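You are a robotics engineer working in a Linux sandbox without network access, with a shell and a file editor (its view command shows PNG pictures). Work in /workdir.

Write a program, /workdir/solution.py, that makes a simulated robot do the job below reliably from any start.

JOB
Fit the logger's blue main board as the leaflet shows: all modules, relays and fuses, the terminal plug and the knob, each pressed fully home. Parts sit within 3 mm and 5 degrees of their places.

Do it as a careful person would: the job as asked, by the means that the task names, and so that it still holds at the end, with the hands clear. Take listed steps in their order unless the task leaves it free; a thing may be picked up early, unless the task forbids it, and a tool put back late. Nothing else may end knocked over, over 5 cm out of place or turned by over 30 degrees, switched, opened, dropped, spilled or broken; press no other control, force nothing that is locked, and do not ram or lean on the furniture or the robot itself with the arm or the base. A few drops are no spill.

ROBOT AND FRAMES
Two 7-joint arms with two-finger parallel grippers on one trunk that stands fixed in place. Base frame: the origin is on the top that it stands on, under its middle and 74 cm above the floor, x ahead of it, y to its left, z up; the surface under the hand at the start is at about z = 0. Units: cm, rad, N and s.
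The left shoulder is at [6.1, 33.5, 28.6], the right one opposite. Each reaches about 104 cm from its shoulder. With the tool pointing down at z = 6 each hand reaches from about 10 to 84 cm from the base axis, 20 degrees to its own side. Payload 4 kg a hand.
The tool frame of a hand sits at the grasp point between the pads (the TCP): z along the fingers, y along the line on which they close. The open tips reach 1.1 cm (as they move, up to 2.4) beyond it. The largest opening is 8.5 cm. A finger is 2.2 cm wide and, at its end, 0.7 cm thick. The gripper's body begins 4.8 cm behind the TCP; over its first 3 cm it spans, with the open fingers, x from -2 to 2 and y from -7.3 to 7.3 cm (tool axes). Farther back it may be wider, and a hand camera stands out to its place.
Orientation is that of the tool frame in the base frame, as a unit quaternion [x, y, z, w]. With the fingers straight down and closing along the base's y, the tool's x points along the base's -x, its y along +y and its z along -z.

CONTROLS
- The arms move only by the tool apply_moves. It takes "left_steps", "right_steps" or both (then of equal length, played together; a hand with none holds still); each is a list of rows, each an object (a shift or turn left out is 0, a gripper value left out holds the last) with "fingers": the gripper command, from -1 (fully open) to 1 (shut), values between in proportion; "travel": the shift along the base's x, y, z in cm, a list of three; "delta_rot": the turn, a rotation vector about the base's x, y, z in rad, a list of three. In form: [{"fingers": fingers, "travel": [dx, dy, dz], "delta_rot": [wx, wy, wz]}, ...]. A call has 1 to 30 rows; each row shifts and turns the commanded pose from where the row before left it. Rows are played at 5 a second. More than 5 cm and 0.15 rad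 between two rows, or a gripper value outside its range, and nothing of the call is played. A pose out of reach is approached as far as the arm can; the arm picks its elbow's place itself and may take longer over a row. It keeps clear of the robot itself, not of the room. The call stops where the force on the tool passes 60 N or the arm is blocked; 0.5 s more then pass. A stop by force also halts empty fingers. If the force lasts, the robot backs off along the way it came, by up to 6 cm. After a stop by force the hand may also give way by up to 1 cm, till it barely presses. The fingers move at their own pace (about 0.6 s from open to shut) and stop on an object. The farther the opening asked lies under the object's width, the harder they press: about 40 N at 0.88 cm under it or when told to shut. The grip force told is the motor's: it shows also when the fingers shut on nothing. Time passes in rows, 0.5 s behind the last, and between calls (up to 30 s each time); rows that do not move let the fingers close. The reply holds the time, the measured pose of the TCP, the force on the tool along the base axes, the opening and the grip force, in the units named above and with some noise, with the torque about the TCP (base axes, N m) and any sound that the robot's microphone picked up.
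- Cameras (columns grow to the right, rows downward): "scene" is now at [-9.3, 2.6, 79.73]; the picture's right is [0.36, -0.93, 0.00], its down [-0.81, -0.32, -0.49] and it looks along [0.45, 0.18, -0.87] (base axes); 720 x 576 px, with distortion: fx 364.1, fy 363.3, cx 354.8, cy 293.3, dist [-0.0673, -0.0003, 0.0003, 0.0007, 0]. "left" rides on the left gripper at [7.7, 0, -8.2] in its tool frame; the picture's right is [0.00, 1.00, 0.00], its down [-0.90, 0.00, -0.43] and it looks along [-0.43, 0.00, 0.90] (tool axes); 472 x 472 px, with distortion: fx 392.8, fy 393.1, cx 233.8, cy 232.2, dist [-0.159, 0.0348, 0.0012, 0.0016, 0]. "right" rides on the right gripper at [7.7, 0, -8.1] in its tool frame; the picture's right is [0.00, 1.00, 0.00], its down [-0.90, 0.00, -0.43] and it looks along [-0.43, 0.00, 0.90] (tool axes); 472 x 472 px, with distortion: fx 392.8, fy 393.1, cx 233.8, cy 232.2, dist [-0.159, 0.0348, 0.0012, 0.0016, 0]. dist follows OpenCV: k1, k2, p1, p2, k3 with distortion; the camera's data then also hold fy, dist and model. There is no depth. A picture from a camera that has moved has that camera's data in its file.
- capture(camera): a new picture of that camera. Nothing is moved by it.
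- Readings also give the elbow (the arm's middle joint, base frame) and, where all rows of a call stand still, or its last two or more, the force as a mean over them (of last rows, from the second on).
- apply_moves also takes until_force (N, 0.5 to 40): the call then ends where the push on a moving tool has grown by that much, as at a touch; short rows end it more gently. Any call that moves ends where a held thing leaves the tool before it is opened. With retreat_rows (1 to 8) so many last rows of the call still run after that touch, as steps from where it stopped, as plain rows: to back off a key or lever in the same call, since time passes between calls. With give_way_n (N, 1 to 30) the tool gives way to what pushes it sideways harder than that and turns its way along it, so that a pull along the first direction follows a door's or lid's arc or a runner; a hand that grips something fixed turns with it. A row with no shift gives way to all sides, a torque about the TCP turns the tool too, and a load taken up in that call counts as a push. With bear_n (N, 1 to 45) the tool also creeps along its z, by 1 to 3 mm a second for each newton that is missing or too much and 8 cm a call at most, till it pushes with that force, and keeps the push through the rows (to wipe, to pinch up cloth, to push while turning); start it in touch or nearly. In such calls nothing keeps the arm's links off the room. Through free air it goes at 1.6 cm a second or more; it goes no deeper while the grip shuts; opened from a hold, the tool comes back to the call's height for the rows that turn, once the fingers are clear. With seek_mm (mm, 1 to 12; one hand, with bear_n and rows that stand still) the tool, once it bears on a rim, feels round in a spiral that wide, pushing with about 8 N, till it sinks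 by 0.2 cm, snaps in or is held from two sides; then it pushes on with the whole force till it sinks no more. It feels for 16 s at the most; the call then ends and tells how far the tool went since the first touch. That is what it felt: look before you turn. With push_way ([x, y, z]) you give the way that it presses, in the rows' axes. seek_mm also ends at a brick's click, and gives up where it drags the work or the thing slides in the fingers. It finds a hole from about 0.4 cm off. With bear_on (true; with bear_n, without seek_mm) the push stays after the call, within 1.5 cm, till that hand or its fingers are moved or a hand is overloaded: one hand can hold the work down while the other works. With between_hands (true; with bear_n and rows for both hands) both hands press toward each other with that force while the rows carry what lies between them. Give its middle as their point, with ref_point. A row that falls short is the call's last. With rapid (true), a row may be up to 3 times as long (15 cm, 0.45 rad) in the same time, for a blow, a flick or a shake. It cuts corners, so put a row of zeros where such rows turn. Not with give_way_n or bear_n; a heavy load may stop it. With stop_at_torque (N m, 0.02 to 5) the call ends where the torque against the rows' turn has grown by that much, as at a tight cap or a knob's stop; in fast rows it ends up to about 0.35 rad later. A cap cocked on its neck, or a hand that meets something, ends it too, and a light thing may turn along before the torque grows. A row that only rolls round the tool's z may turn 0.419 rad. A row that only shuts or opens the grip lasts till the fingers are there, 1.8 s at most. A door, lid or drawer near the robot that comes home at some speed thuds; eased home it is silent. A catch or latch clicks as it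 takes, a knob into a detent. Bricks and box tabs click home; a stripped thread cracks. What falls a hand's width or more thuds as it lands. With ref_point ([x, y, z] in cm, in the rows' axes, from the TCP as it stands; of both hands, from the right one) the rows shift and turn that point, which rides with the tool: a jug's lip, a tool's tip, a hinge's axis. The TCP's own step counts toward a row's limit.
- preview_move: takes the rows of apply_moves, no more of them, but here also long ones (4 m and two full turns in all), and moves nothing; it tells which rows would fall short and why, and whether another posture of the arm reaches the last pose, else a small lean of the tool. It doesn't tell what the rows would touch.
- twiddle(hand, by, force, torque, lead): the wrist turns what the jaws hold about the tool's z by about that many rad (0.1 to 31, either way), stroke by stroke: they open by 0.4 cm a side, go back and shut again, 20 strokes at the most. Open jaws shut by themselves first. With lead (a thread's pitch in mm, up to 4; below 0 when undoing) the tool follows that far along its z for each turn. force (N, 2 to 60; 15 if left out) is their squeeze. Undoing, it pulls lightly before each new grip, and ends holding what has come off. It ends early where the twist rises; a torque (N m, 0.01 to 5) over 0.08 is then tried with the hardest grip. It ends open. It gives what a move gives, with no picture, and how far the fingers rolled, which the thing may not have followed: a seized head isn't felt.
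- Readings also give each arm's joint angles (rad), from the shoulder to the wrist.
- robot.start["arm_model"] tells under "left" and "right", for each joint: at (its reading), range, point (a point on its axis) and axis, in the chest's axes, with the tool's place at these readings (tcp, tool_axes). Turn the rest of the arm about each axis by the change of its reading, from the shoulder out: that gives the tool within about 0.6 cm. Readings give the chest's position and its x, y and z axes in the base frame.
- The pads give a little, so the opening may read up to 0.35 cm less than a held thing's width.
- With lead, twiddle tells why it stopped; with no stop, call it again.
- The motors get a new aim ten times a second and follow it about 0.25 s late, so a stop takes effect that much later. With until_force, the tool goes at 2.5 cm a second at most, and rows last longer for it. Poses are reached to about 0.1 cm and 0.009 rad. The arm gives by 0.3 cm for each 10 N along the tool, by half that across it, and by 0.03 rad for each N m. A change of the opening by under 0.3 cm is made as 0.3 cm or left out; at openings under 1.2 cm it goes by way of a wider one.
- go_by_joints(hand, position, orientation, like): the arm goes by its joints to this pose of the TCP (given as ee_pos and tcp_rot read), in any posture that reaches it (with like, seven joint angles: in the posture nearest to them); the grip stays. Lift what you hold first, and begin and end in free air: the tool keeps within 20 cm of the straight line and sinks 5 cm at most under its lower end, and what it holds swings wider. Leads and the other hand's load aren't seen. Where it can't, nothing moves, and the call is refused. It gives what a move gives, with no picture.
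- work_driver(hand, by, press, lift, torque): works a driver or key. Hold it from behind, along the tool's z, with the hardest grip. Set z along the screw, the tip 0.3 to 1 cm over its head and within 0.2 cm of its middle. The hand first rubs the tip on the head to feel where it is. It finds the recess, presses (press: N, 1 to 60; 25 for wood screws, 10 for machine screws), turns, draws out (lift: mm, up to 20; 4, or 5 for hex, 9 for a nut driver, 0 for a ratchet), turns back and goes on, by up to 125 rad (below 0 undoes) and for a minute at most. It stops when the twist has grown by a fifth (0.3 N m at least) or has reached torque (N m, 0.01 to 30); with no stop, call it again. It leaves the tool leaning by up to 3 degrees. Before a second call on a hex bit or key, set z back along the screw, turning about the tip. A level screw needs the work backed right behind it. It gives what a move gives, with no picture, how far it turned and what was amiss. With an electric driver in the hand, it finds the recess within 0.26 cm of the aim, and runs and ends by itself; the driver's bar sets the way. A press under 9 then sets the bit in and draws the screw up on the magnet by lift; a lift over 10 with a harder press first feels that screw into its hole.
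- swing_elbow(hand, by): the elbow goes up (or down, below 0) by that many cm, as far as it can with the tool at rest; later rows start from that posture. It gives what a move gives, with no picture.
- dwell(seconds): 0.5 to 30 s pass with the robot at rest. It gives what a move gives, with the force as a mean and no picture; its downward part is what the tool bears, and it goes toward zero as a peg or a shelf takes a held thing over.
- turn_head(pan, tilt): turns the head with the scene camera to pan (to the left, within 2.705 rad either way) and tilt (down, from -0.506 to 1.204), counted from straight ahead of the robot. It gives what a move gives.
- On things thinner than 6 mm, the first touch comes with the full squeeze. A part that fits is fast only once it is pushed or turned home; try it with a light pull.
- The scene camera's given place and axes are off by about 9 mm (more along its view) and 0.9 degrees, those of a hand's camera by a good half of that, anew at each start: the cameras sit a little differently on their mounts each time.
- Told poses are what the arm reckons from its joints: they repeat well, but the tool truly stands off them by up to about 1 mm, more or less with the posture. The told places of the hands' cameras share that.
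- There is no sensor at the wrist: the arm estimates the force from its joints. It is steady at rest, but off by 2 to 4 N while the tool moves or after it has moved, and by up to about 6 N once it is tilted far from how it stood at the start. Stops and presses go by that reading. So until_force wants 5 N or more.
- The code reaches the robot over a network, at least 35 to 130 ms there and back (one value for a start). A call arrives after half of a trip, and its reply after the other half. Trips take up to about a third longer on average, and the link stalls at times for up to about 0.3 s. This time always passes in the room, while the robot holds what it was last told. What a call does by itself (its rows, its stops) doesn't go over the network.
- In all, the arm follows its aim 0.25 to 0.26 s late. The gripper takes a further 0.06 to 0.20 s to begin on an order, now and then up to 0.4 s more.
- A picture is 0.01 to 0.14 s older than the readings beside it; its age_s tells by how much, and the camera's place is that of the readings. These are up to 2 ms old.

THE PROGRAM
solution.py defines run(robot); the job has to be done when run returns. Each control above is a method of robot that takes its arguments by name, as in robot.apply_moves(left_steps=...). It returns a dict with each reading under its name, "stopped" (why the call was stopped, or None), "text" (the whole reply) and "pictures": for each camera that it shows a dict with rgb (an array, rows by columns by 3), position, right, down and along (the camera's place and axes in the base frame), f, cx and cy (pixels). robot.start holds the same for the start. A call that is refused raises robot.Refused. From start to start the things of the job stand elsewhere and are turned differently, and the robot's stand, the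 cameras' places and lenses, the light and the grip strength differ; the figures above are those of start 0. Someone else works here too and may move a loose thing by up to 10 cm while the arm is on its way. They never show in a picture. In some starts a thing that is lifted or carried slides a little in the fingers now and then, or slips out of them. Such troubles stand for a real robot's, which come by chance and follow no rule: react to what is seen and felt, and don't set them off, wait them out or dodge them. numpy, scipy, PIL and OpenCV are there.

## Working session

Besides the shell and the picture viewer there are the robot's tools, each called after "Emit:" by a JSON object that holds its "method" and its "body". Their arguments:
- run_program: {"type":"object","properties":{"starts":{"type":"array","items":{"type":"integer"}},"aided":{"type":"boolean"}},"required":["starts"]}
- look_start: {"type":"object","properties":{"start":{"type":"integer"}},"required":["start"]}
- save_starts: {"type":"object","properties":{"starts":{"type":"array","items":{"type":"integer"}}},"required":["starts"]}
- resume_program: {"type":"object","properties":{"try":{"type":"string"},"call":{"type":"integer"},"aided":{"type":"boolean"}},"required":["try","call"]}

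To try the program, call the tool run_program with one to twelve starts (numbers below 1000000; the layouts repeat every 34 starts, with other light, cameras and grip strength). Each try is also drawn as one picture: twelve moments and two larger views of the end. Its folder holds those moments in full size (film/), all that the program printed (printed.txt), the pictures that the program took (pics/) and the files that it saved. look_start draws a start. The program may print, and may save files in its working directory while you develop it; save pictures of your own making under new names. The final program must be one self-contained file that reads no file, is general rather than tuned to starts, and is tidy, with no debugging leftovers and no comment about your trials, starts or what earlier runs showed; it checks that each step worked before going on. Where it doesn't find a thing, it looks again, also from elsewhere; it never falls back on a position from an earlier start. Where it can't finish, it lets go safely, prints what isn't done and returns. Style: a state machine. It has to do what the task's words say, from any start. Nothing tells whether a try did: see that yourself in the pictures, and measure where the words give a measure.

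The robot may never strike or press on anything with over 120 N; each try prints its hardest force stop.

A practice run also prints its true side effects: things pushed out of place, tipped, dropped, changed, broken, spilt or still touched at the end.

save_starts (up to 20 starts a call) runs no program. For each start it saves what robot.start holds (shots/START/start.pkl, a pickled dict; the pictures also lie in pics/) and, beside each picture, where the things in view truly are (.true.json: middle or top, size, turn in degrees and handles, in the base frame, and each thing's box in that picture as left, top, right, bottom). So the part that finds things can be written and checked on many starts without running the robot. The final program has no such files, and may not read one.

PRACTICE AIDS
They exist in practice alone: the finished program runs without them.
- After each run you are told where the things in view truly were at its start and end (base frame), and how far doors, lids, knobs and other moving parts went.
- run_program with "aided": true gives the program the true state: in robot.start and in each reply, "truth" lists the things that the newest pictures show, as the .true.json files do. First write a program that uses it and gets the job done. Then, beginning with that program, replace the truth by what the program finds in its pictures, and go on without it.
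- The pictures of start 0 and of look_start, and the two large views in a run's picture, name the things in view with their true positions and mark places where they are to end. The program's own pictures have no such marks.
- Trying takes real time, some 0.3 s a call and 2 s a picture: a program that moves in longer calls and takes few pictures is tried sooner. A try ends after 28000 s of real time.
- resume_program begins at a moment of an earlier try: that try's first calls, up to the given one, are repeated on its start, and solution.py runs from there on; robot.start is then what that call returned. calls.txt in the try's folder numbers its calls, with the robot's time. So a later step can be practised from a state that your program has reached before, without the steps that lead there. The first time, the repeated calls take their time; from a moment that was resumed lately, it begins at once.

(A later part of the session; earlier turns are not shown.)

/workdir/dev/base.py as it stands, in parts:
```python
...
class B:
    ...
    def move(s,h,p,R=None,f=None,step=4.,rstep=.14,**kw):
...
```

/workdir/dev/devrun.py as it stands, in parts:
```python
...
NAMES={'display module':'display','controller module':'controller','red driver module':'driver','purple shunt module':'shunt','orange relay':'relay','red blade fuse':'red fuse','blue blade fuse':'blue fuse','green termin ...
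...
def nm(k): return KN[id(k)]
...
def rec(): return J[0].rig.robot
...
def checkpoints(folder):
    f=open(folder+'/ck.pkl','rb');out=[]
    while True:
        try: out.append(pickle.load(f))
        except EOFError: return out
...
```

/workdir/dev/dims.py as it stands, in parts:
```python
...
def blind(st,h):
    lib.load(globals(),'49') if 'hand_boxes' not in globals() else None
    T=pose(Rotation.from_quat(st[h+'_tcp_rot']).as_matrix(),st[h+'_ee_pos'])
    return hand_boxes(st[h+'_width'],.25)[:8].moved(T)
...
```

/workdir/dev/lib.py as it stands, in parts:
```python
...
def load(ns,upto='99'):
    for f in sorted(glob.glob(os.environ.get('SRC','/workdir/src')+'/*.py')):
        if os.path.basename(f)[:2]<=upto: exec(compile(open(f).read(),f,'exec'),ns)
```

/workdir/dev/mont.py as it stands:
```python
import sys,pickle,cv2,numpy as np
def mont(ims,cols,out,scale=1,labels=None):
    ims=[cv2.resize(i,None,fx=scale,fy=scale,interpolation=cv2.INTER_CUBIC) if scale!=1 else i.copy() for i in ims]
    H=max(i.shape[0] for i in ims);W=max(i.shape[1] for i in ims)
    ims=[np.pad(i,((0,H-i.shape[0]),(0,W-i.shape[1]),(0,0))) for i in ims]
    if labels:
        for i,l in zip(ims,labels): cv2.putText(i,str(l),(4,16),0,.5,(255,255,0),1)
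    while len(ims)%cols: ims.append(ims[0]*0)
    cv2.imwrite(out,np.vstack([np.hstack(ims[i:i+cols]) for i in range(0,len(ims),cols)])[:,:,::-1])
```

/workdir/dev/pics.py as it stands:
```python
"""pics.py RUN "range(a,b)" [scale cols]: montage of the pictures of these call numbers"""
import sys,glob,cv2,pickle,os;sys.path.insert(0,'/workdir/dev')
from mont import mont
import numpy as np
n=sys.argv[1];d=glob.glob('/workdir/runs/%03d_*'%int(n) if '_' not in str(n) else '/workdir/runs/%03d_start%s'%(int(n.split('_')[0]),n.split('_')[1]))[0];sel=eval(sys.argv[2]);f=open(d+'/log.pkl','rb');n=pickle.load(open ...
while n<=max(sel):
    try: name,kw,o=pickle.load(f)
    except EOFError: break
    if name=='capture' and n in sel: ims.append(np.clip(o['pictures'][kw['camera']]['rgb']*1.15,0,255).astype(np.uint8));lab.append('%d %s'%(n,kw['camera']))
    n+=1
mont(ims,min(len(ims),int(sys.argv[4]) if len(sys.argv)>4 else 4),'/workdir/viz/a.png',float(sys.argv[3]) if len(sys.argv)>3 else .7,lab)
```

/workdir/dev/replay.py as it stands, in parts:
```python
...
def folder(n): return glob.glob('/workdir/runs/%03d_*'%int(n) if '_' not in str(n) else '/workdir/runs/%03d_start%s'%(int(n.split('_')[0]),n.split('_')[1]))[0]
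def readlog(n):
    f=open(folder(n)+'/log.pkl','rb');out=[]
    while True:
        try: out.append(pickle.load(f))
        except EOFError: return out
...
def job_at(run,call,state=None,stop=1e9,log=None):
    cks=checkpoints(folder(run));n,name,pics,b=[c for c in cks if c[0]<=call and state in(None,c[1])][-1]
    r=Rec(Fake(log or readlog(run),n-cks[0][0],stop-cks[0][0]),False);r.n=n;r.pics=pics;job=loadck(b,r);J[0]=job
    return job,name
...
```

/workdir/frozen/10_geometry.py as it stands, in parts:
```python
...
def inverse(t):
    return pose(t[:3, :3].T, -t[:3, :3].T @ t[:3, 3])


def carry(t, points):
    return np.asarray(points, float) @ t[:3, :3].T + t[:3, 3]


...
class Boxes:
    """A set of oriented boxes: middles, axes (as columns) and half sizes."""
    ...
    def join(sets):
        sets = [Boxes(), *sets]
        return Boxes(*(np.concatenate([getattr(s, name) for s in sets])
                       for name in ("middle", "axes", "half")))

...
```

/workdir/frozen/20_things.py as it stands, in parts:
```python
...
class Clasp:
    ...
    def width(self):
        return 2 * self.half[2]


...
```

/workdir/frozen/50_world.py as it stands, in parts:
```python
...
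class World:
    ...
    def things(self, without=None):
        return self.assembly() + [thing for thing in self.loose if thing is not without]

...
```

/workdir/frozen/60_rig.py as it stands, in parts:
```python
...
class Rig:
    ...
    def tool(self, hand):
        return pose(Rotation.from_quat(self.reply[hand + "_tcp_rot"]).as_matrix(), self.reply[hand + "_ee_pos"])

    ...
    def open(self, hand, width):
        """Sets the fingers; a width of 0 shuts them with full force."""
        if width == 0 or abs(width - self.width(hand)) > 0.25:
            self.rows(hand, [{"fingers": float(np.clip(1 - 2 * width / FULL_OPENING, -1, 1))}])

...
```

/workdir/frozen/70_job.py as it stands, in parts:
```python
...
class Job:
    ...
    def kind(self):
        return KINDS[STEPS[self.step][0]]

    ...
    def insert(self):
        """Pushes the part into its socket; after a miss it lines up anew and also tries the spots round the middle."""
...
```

View /workdir/viz/a.png

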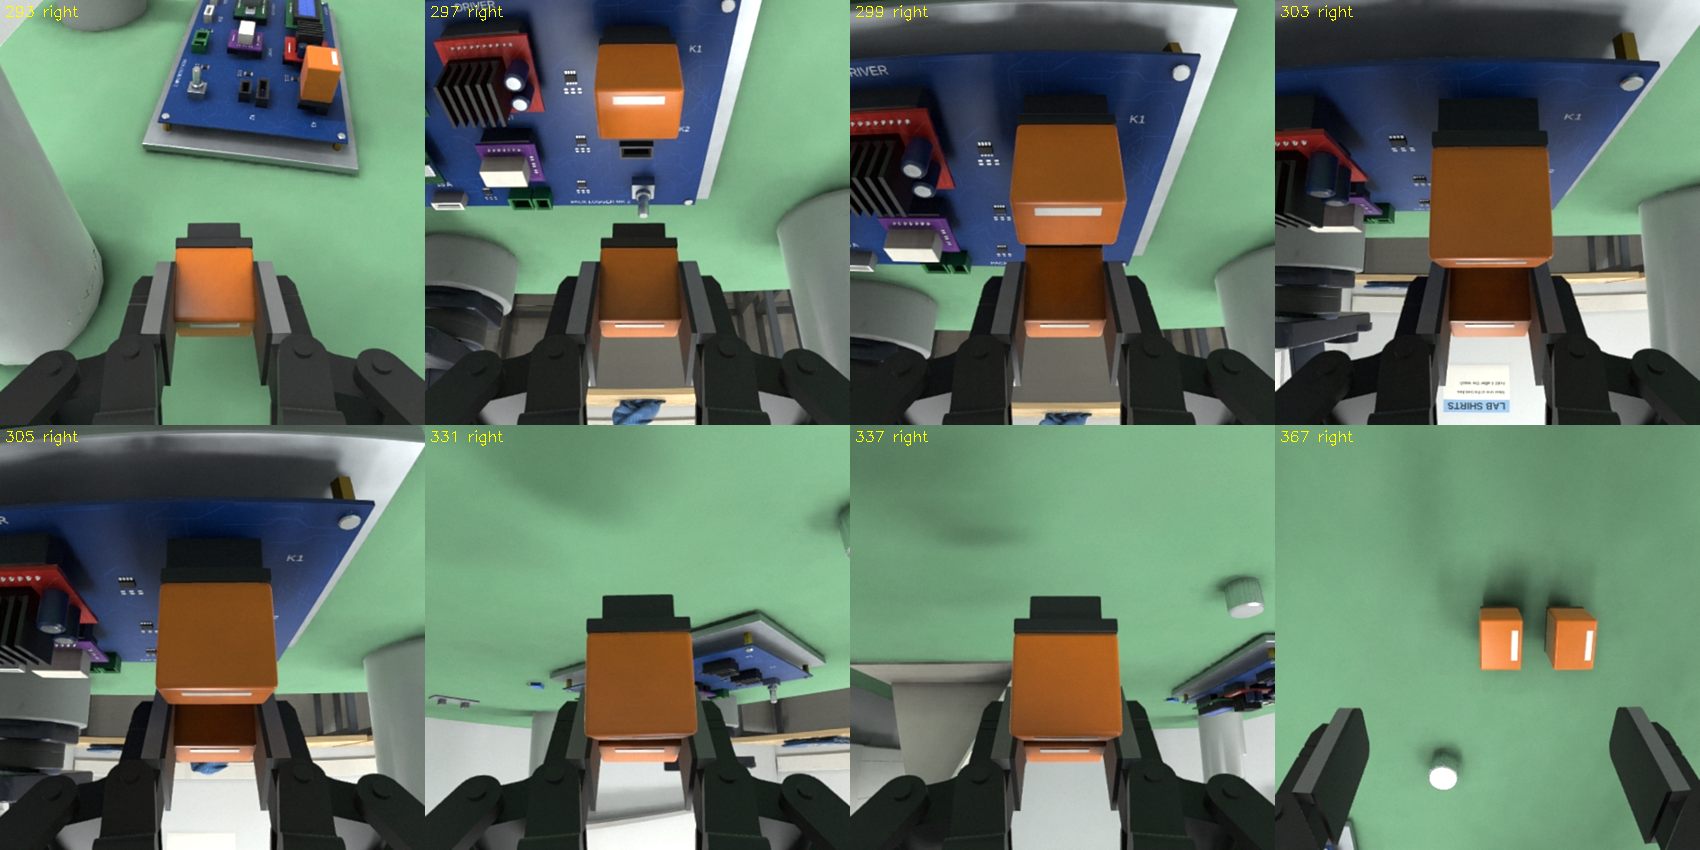

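```bash
cd /workdir; awk '/^\[find\] step 6/,/#678/' runs/017_start2/printed.txt | cut -c1-175 | head -120
```

```text
[find] step 6 #396 pic 396 t 746 real 470 (robot 320)
[inspect] step 6 #396 pic 396 t 746 real 470 (robot 320)
   measure red fuse (16.34 6.01 0.15 y117.7 t87.6) g16.0 q0.92 s0.74 n243 sc0.83 lead inf TRUE d[-0.12  0.05 -0.01] y117 t88 pic 403
   settle table (16.34 6.01 0.18 y117.5 t88.4)  TRUE d[-0.12  0.05  0.01] y117 t88
[plan] step 6 #403 pic 403 t 757 real 474 (robot 324)
   plan left w1.90 43l>45h board (13.03 -0.98 2.11 y-91.2 t0.0) cost 6.5
[pick] step 6 #404 pic 404 t 757 real 476 (robot 325)
   confirm True (16.38 6.03 0.12 y118.2 t88.4)  TRUE d[-0.08  0.08 -0.05] y117 t88 pic 410
     #414 shut w 1.92 F [-0.7, 2.0, 0.5]
   held [ 0.08  0.02 -0.45 -1.02  0.19  1.6 ] sup 0.84 n 57 pic 416
[carry] step 6 #416 pic 416 t 778 real 483 (robot 331)
[line_up] step 6 #419 pic 416 t 789 real 489 (robot 337)
   held [-0.01  0.07  0.   -0.1   0.25  0.31] sup 0.91 n 62 pic 420
   sight_board [ 0.03 -0.01  0.06 -0.03 -0.04 -0.21] sup 0.81 n 176
     #421 rel [ 0.03  0.04  1.31 -0.11 -0.21  0.01] F [-0.8, 2.3, -0.3] w 1.92 10N
   held [ 0.    0.07 -0.06 -0.04 -1.67  0.24] sup 0.82 n 56 pic 422
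   sight_board [ 0.03  0.02  0.03 -0.   -0.06  0.03] sup 0.84 n 87
     #423 apply_moves STOP stopped in row 1 (left hand): FORCE
     #423 rel [ 0.01  0.09  1.22  0.91 -0.08 -0.3 ] F [-0.7, 0.6, 0.6] w 1.92 7N
[insert] step 6 #423 pic 422 t 793 real 492 (robot 340)
     #424 apply_moves STOP stopped in row 11 (left hand): FORCE
     #424 rel [-0.01  0.12  1.2   0.41 -0.25 -0.36] F [-1.3, 2.0, 0.6] w 1.92 20N
[line_up] step 6 #424 pic 422 t 796 real 494 (robot 342)
     #425 rel [-0.03  0.06  1.82  0.92 -0.1  -0.04] F [-2.6, 1.4, -1.0] w 1.92 
   held [-0.06  0.06 -0.    0.02 -0.98  0.12] sup 0.62 n 42 pic 426
   sight_board [ 0.05  0.02  0.   -0.   -0.05 -0.01] sup 0.85 n 100
     #427 rel [ 0.06  0.02  1.44 -0.29  0.05  0.18] F [-1.5, 2.0, 0.0] w 1.92 10N
   held [-0.03  0.06 -0.02  0.01 -0.85  0.14] sup 0.69 n 46 pic 428
   sight_board [ 0.03  0.03  0.03 -0.03 -0.05  0.01] sup 0.78 n 87
     #429 rel [ 0.05 -0.01  1.16 -0.49 -0.12  0.08] F [-1.6, 3.3, 6.4] w 1.92 7N
[insert] step 6 #429 pic 428 t 799 real 497 (robot 345)
     #430 apply_moves STOP stopped in row 19 (left hand): FORCE
     #430 rel [ 0.14  0.01  0.37 -1.   -0.11 -0.17] F [-1.1, 1.0, 2.2] w 1.87 20N
   held [ 0.39  0.02  0.01 -0.01 11.86  0.03] sup 0.95 n 70 pic 431
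   rim
     #432 rel [  0.06  -0.53   0.82 -12.96  -0.15   0.03] F [-1.2, 1.6, 0.0] w 1.87 
     #433 rel [ 0.24  0.01  0.86 -0.36 -0.25  0.1 ] F [-1.1, 1.4, -0.7] w 1.87 
     #434 apply_moves STOP stopped in row 13 (left hand): FORCE
     #434 rel [ 0.27 -0.03  0.48 -0.36 -0.17 -0.04] F [-1.3, 2.3, 1.2] w 1.85 20N
     #435 rel [ 0.27 -0.01  0.91 -0.36 -0.25  0.1 ] F [-1.1, 0.8, -0.5] w 1.85 
     #436 rel [-0.21  0.05  0.92 -0.36 -0.25  0.1 ] F [-0.4, 1.8, -1.2] w 1.85 
     #437 apply_moves STOP stopped in row 16 (left hand): FORCE
     #437 rel [-0.25  0.14  0.09 -0.36 -0.38 -0.33] F [1.7, 2.1, 1.3] w 1.85 20N
   held [ 0.03 -0.04  0.02  0.1  -0.54 -0.27] sup 0.85 n 62 pic 438
     #439 apply_moves STOP stopped in row 14 (left hand): FORCE
     #439 rel [-0.19  0.1   0.06  0.07 -0.4  -0.38] F [2.1, 1.5, 2.3] w 1.85 28N
   held [ 0.02 -0.05  0.02  0.07 -0.47 -0.24] sup 0.89 n 65 pic 440
[verify] step 6 #442 pic 440 t 820 real 512 (robot 360)
   sight_board [ 0.02  0.01 -0.03 -0.53 -0.05 -0.08] sup 0.60 n 349
   height 6 None -0.03 g-2.7 q-0.38 s0.47 n48 sc-0.13 | 0.60 g-3.3 q-0.42 s0.35 n50 sc-0.17 | 0.61 g-3.3 q-0.42 s0.35 n51 sc-0.17 pic 447
   sight_board [-0.02  0.04 -0.07 -0.17  0.01 -0.13] sup 0.70 n 379
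   height 6 None 0.09 g-3.2 q-1.00 s0.50 n61 sc-0.75 | 0.09 g-3.2 q-1.00 s0.48 n58 sc-0.75 | 0.65 g-3.2 q-0.98 s0.35 n50 sc-0.73 pic 452
  !! SETBACK in verify step 6 #452: the part is not home
[recover] step 6 #452 pic 452 t 838 real 520 (robot 366)
   board None
[find] step 6 #454 pic 454 t 839 real 521 (robot 367)
[inspect] step 6 #454 pic 454 t 839 real 521 (robot 367)
   sight_board [-0.    0.03  0.01 -0.16 -0.09 -0.1 ] sup 0.75 n 756
   sight_board [ 0.02 -0.02 -0.01 -0.63  0.09 -0.11] sup 0.58 n 535
   measure red fuse (11.34 -0.75 1.35 y-93.2 t124.7) g7.5 q0.60 s0.60 n234 sc0.60 lead inf TRUE d[ 0.46 -0.    0.21] y-93 t55 pic 459
   settle propped (11.34 -0.75 1.35 y-93.2 t124.7)  TRUE d[ 0.46 -0.    0.21] y-93 t55
[plan] step 6 #459 pic 459 t 847 real 527 (robot 370)
   plan right w1.90 15h>52h table (34.00 6.05 0.19 y180.0 t88.4) cost 6.5
[pick] step 6 #460 pic 460 t 847 real 552 (robot 371)
   confirm False (11.34 -0.75 1.35 y-93.2 t124.7)  TRUE d[ 0.46 -0.    0.21] y-93 t55 pic 466
[inspect] step 6 #466 pic 466 t 886 real 561 (robot 380)
   sight_board [ 0.11 -0.04  0.09 -0.06 -0.25 -0.05] sup 0.77 n 416
   sight_board [-0.02 -0.05  0.06 -0.43  0.03 -0.08] sup 0.52 n 199
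   measure red fuse (11.32 -0.77 1.35 y-93.4 t125.2) g7.5 q0.56 s0.60 n191 sc0.58 lead inf TRUE d[ 0.45 -0.01  0.21] y-93 t55 pic 473
   settle propped (11.32 -0.77 1.35 y-93.4 t125.2)  TRUE d[ 0.45 -0.01  0.21] y-93 t55
[plan] step 6 #473 pic 473 t 898 real 568 (robot 385)
   plan left w1.90 15h>52h table (24.67 19.67 0.19 y-45.0 t88.4) cost 6.3
[pick] step 6 #474 pic 474 t 898 real 578 (robot 386)
   confirm False (11.32 -0.77 1.35 y-93.4 t125.2)  TRUE d[ 0.45 -0.01  0.21] y-93 t55 pic 481
[inspect] step 6 #481 pic 481 t 926 real 585 (robot 393)
   sight_board [ 0.    0.02  0.03  0.03 -0.2   0.03] sup 0.76 n 363
   sight_board [-0.02  0.07  0.04 -0.41 -0.07  0.22] sup 0.16 n 58
   measure red fuse (9.34 -0.64 -0.10 y-92.4 t48.5) g9.0 q0.77 s0.78 n190 sc0.78 lead inf TRUE d[-0.04  0.02 -0.07] y-93 t55 pic 488
   settle propped (9.34 -0.64 -0.10 y-92.4 t48.5)  TRUE d[-0.04  0.02 -0.07] y-93 t55
[plan] step 6 #488 pic 488 t 939 real 593 (robot 398)
   plan left w1.90 29l>20h board (13.03 -0.98 2.11 y88.8 t0.0) cost 3.5
[pick] step 6 #489 pic 489 t 939 real 596 (robot 399)
   confirm True (9.32 -0.60 -0.12 y-92.6 t48.0)  TRUE d[-0.08  0.06 -0.08] y-93 t55 pic 492
     #496 shut w 1.87 F [0.2, 1.7, -0.4]
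   held [-0.03 -0.    0.07 -0.03 -2.65  0.04] sup 0.71 n 41 pic 498
[carry] step 6 #498 pic 498 t 953 real 601 (robot 405)
[line_up] step 6 #502 pic 498 t 965 real 608 (robot 411)
   held [ -0.3   -0.01   1.39   0.04 -16.5   -0.16] sup 0.88 n 77 pic 503
   sight_board [ 0.03  0.04  0.02 -0.02 -0.07  0.02] sup 0.80 n 334
     #504 rel [-0.05  0.07  1.37  0.    0.17  0.11] F [-0.3, 2.6, -0.3] w 1.87 10N
   held [ 0.01 -0.    0.   -0.03 -0.33  0.05] sup 0.61 n 54 pic 505
   sight_board [ 0.06  0.02  0.03  0.01 -0.05 -0.16] sup 0.71 n 125
     #506 rel [-0.04  0.08  0.95  0.06  0.13  0.08] F [-1.5, 2.0, 0.1] w 1.87 7N
[insert] step 6 #506 pic 505 t 969 real 612 (robot 414)
     #507 rel [-0.03  0.02 -0.95  0.2   0.24  0.12] F [-1.7, 2.8, 2.7] w 1.87 20N
   held [ 0.02  0.   -0.06 -0.04  2.8   0.06] sup 1.00 n 86 pic 508
     #509 rel [-0.04 -0.03 -1.08  0.19  0.2   0.1 ] F [0.9, 6.9, 8.9] w 1.87 28N
   held [ 0.03  0.01 -0.05 -0.01  2.61  0.05] sup 0.98 n 85 pic 510
     #511 rel [-0.03 -0.02 -1.08 -0.1   0.18  0.23] F [0.7, 3.8, 2.5] w 1.87 
[verify] step 6 #513 pic 510 t 978 real 619 (robot 421)
   sight_board [ 0.04  0.02 -0.01 -0.47 -0.07 -0.09] sup 0.58 n 344
   height 6 None -0.01 g-7.0 q-1.05 s0.32 n33 sc-0.80 | -0.01 g-7.0 q-1.06 s0.31 n32 sc-0.81 | 0.59 g-7.0 q-0.90 s0.29 n42 sc-0.65 pic 518
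   sight_board [ 0.13 -0.06  0.07 -0.08 -0.38 -0.33] sup 0.65 n 798
   height 6 None -0.21 g-3.4 q-1.26 s0.31 n35 sc-1.01 | 0.57 g-3.2 q-1.23 s0.44 n64 sc-0.98 | 0.68 g-3.2 q-1.20 s0.26 n35 sc-0.95 pic 524
  !! SETBACK in verify step 6 #524: the part is not home
[recover] step 6 #524 pic 524 t 1003 real 629 (robot 429)
[find] step 6 #526 pic 526 t 1004 real 630 (robot 430)
[inspect] step 6 #526 pic 526 t 1004 real 630 (robot 430)
   sight_board [ 0.14  0.01  0.   -0.12 -0.22 -0.18] sup 0.77 n 617
   sight_board [ 0.07 -0.1   0.07 -0.37 -0.2  -0.34] sup 0.59 n 559
   measure red fuse (13.44 -0.98 2.09 y-93.5 t85.9) g9.4 q0.42 s0.80 n272 sc0.61 lead inf TRUE d[-0.11  0.06 -0.04] y86 t88 pic 531
   settle propped (13.44 -0.98 2.09 y-93.5 t85.9)  TRUE d[-0.11  0.06 -0.04] y86 t88
[plan] step 6 #531 pic 531 t 1012 real 635 (robot 433)
   plan None
  !! SETBACK in plan step 6 #532: there is no way to take it
[recover] step 6 #532 pic 532 t 1012 real 638 (robot 434)
[find] step 6 #534 pic 534 t 1016 real 639 (robot 435)
[inspect] step 6 #534 pic 534 t 1016 real 639 (robot 435)
   sight_board [ 0.12  0.   -0.03  0.09 -0.09 -0.18] sup 0.74 n 641
   sight_board [ 0.09 -0.09  0.09 -0.19 -0.29 -0.37] sup 0.55 n 387
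```

```bash
cd /workdir; python3 dev/pics.py 17_2 "[410,416,420,422,431,438,447,457,492,498,503,505]" 0.9 4
```

```text
(no output)
```

View /workdir/viz/a.png

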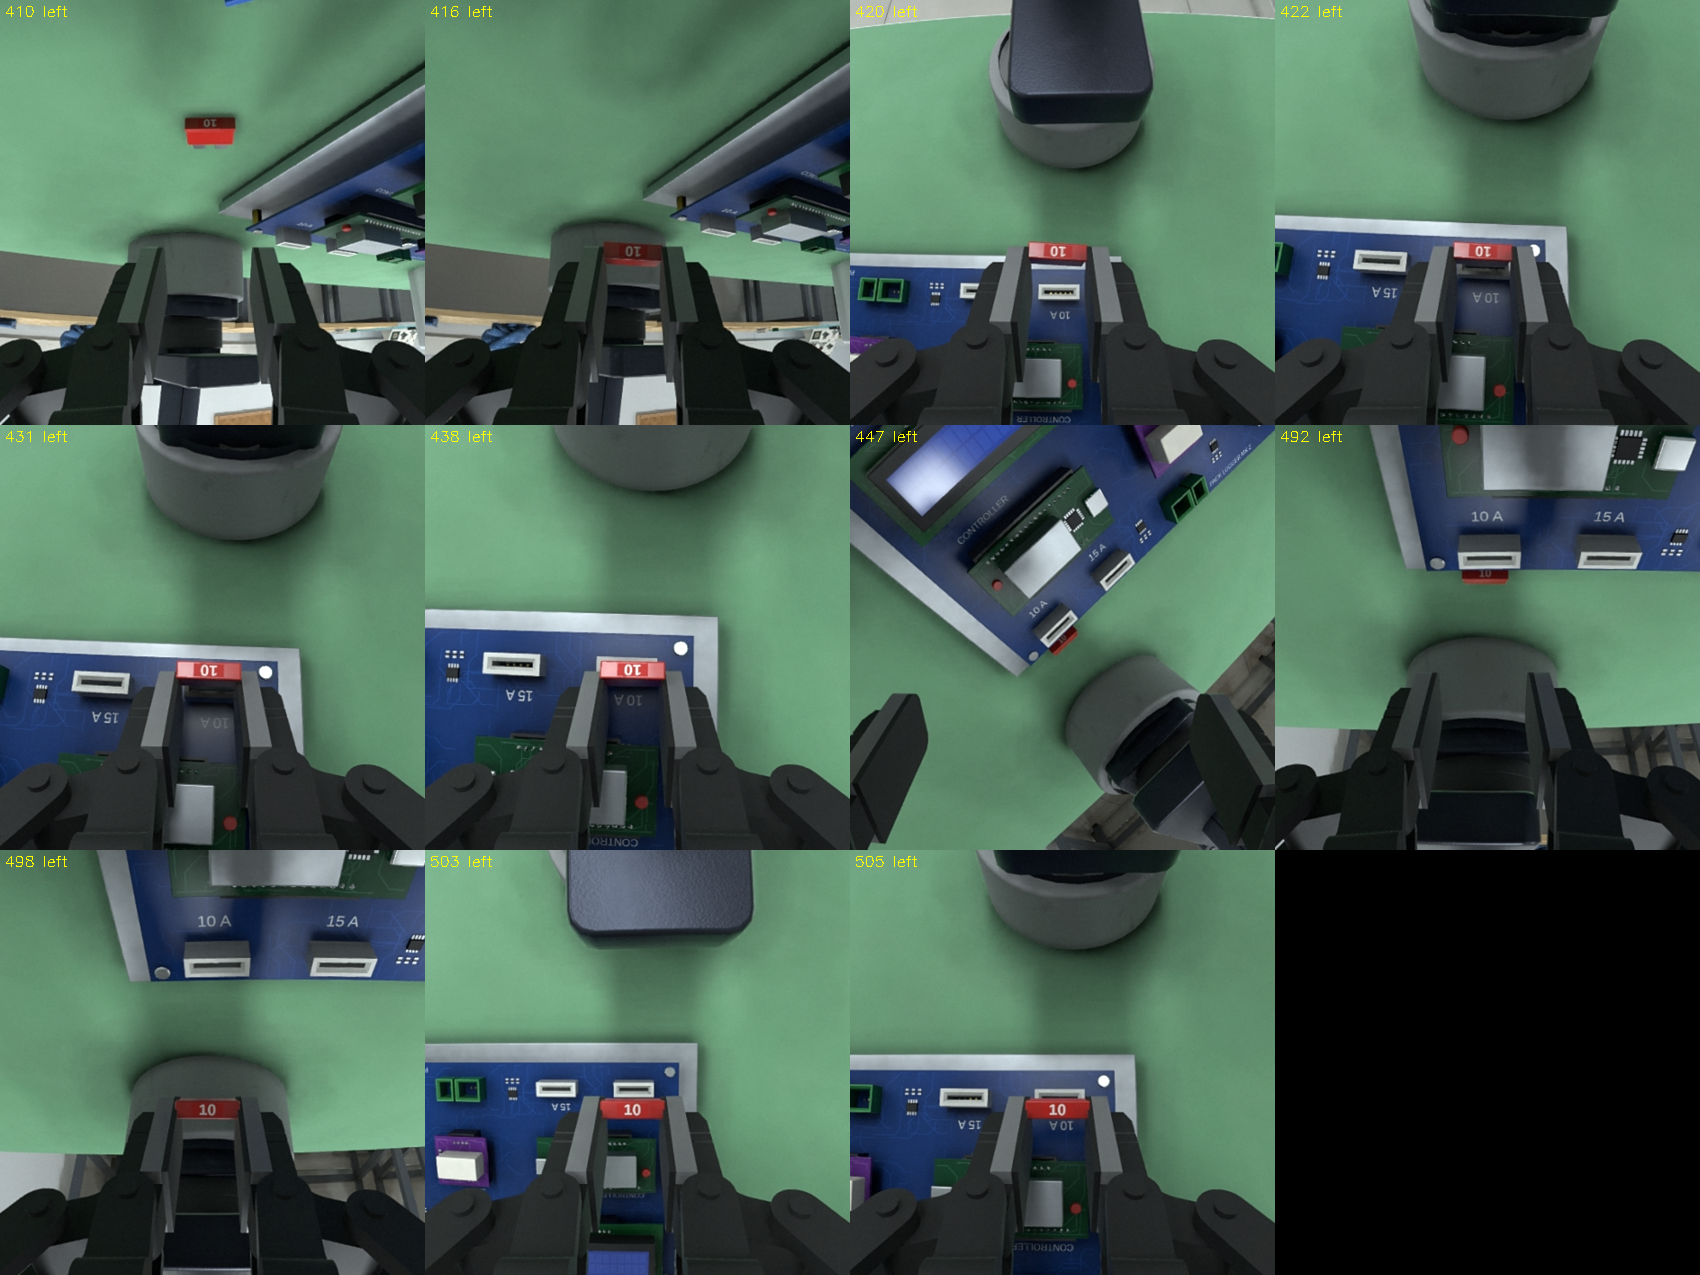

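```bash
cd /workdir; export OMP_NUM_THREADS=1 OPENBLAS_NUM_THREADS=1; cat > dev/mk_heldset.py <<'E'
"""collects the in-hand pictures of runs: /tmp/held_RUN.pkl = list of holds, each a list of records"""
import sys;sys.path.insert(0,'/workdir/dev')
from replay import *
import contextlib
old=Job.measure_hold
def mh(j,p):
    h=j.mover.hold;tool=j.rig.tool(h.hand);q=copy.copy(p);q.smooth=q.smooth.astype(np.float16);q.rgb=None
    if ST=='pick': out.append([])
    T=[t for t in rec().truth if NAMES.get(t['name'])==nm(j.kind)]
    c=carry(tool@h.anchor,j.kind.model.middle)
    out[-1].append(dict(n=rec().pics,state=ST,kind=nm(j.kind),pic=dict(q.__dict__,blind=q.blind.__dict__),tool=tool,anchor=h.anchor,width=j.rig.width(h.hand),grip=j.move.grip,
        around=Boxes.join(t.solid for t in j.world.things()).__dict__,truth=min(T,key=lambda t:np.linalg.norm(t['centre']-c)) if T else None))
    try: return old(j,p)
    finally: out[-1][-1]['offset']=h.offset
Job.measure_hold=mh
for RUN in sys.argv[1:]:
    out=[];log=readlog(RUN);cks=checkpoints(folder(RUN))
    for i,c in enumerate(cks):
        if c[1] in('line_up','pick','set_down','insert'):
            ST=c[1]
            with contextlib.redirect_stdout(io.StringIO()):
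                job,name=job_at(RUN,c[0],c[1],log=log)
                try: getattr(job,name)()
                except (Diverged,Setback): pass
    print(RUN,len(out));pickle.dump(out,open('/tmp/held_%s.pkl'%RUN,'wb'))
E
(SRC=/workdir/frozen python3 dev/mk_heldset.py 17_0 17_2 &  SRC=/workdir/frozen python3 dev/mk_heldset.py 17_1; wait)
cat > /tmp/a.py <<'E'
import sys;sys.path.insert(0,'/workdir/dev')
from replay import *
for R in ('17_0','17_1','17_2'):
  for H in pickle.load(open('/tmp/held_%s.pkl'%R,'rb')):
    k=KINDS[H[0]['kind']];a0=carry(H[0]['anchor'],k.model.middle);print(R,H[0]['kind'],end=': ')
    for r in H[:4]:
        if r['truth']:
            print(r['n'],'T',np.round(carry(inverse(r['tool']),r['truth']['centre'])-a0,2)[[0,2]],'F',np.round(carry(r['offset'],k.model.middle)-a0,2)[[0,2]],end=' | ')
    print()
E
python3 /tmp/a.py
```

```text
17_0 11
17_2 9
17_0 display: 96 T [ 0.07 -0.14] F [-0.03 -0.  ] | 100 T [ 0.03 -0.12] F [-0.1  -0.03] | 102 T [-0.02 -0.14] F [-0.09 -0.05] | 
17_0 controller: 127 T [-0.   -0.07] F [-0.07  0.03] | 130 T [-0.08 -0.09] F [-0.18 -0.  ] | 132 T [-0.06 -0.08] F [-0.21  0.  ] | 
17_0 driver: 159 T [-0.02 -0.11] F [ 0.03 -0.01] | 161 T [-0.06 -0.16] F [-0.02 -0.08] | 163 T [-0.04 -0.14] F [ 0.   -0.08] | 167 T [-0.04 -0.09] F [ 0.01 -0.11] | 
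17_0 shunt: 197 T [-0.11 -0.06] F [-0.06  0.1 ] | 199 T [-0.1  -0.07] F [-0.07  0.05] | 
17_0 shunt: 225 T [ 0.05 -0.09] F [-0.05  0.06] | 228 T [-0.1 -0.1] F [-0.17  0.03] | 230 T [-0.06 -0.14] F [-0.13 -0.02] | 234 T [-0.05 -0.07] F [-0.1  -0.11] | 
17_0 relay: 265 T [0.03 0.03] F [-0.03  0.03] | 269 T [0.04 0.  ] F [ 0.14 -0.07] | 271 T [ 0.12 -0.02] F [0.11 0.03] | 
17_0 relay: 300 T [ 0.02 -0.25] F [-0.03 -0.09] | 305 T [-0.02 -0.23] F [-0.14 -0.03] | 
17_0 relay: 331 T [-0.09 -0.07] F [-0.04 -0.08] | 334 T [-0.03 -0.1 ] F [-0.1  -0.02] | 336 T [-0.06 -0.08] F [-0.1   0.01] | 
17_0 red fuse: 524 T [ 0.16 -0.  ] F [ 0.23 -0.07] | 530 T [ 0.26 -0.05] F [ 0.25 -0.01] | 532 T [0.26 0.02] F [ 0.32 -0.06] | 536 T [ 0.2  -0.11] F [ 0.19 -0.01] | 
17_0 blue fuse: 565 T [-0.07 -0.01] F [-0.03  0.01] | 571 T [-0.1  -0.01] F [-0.11 -0.06] | 573 T [-0.11 -0.02] F [-0.11 -0.07] | 577 T [-0.06  0.  ] F [-0.17  0.03] | 
17_0 blue fuse: 613 T [-0.05 -0.12] F [ 0.01 -0.02] | 618 T [-0.1  -0.12] F [ 0.33 -0.64] | 620 T [-0.13 -0.17] F [ 0.35 -0.63] | Traceback (most recent call last):
  File "/workdir/dev/mk_heldset.py", line 23, in <module>
    try: getattr(job,name)()
         ~~~~~~~~~~~~~~~~~^^
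  File "/workdir/dev/devrun.py", line 63, in new
    try: return old(s)
                ~~~^^^
  File "/workdir/frozen/70_job.py", line 336, in line_up
    if not self.sight_socket():
           ~~~~~~~~~~~~~~~~~^^
  File "/workdir/frozen/70_job.py", line 315, in sight_socket
    self.measure_hold(picture)
    ~~~~~~~~~~~~~~~~~^^^^^^^^^
  File "/workdir/dev/mk_heldset.py", line 11, in mh
    out[-1].append(dict(n=rec().pics,state=ST,kind=nm(j.kind),pic=dict(q.__dict__,blind=q.blind.__dict__),tool=tool,anchor=h.anchor,width=j.rig.width(h.hand),grip=j.move.grip,
    ~~~^^^^
IndexError: list index out of range
Traceback (most recent call last):
  File "/tmp/a.py", line 4, in <module>
    for H in pickle.load(open('/tmp/held_%s.pkl'%R,'rb')):
                         ~~~~^^^^^^^^^^^^^^^^^^^^^^^^^^^
FileNotFoundError: [Errno 2] No such file or directory: '/tmp/held_17_1.pkl'
```

```bash
cd /workdir; wc -l src/*
```

```text
    20 src/00_head.py
   164 src/10_geometry.py
    70 src/15_model.py
   166 src/20_things.py
   205 src/30_vision.py
   305 src/35_search.py
   331 src/40_arm.py
    77 src/45_room.py
   254 src/50_world.py
   210 src/55_plan.py
   120 src/60_rig.py
   139 src/65_moves.py
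   477 src/70_job.py
  2538 total
```

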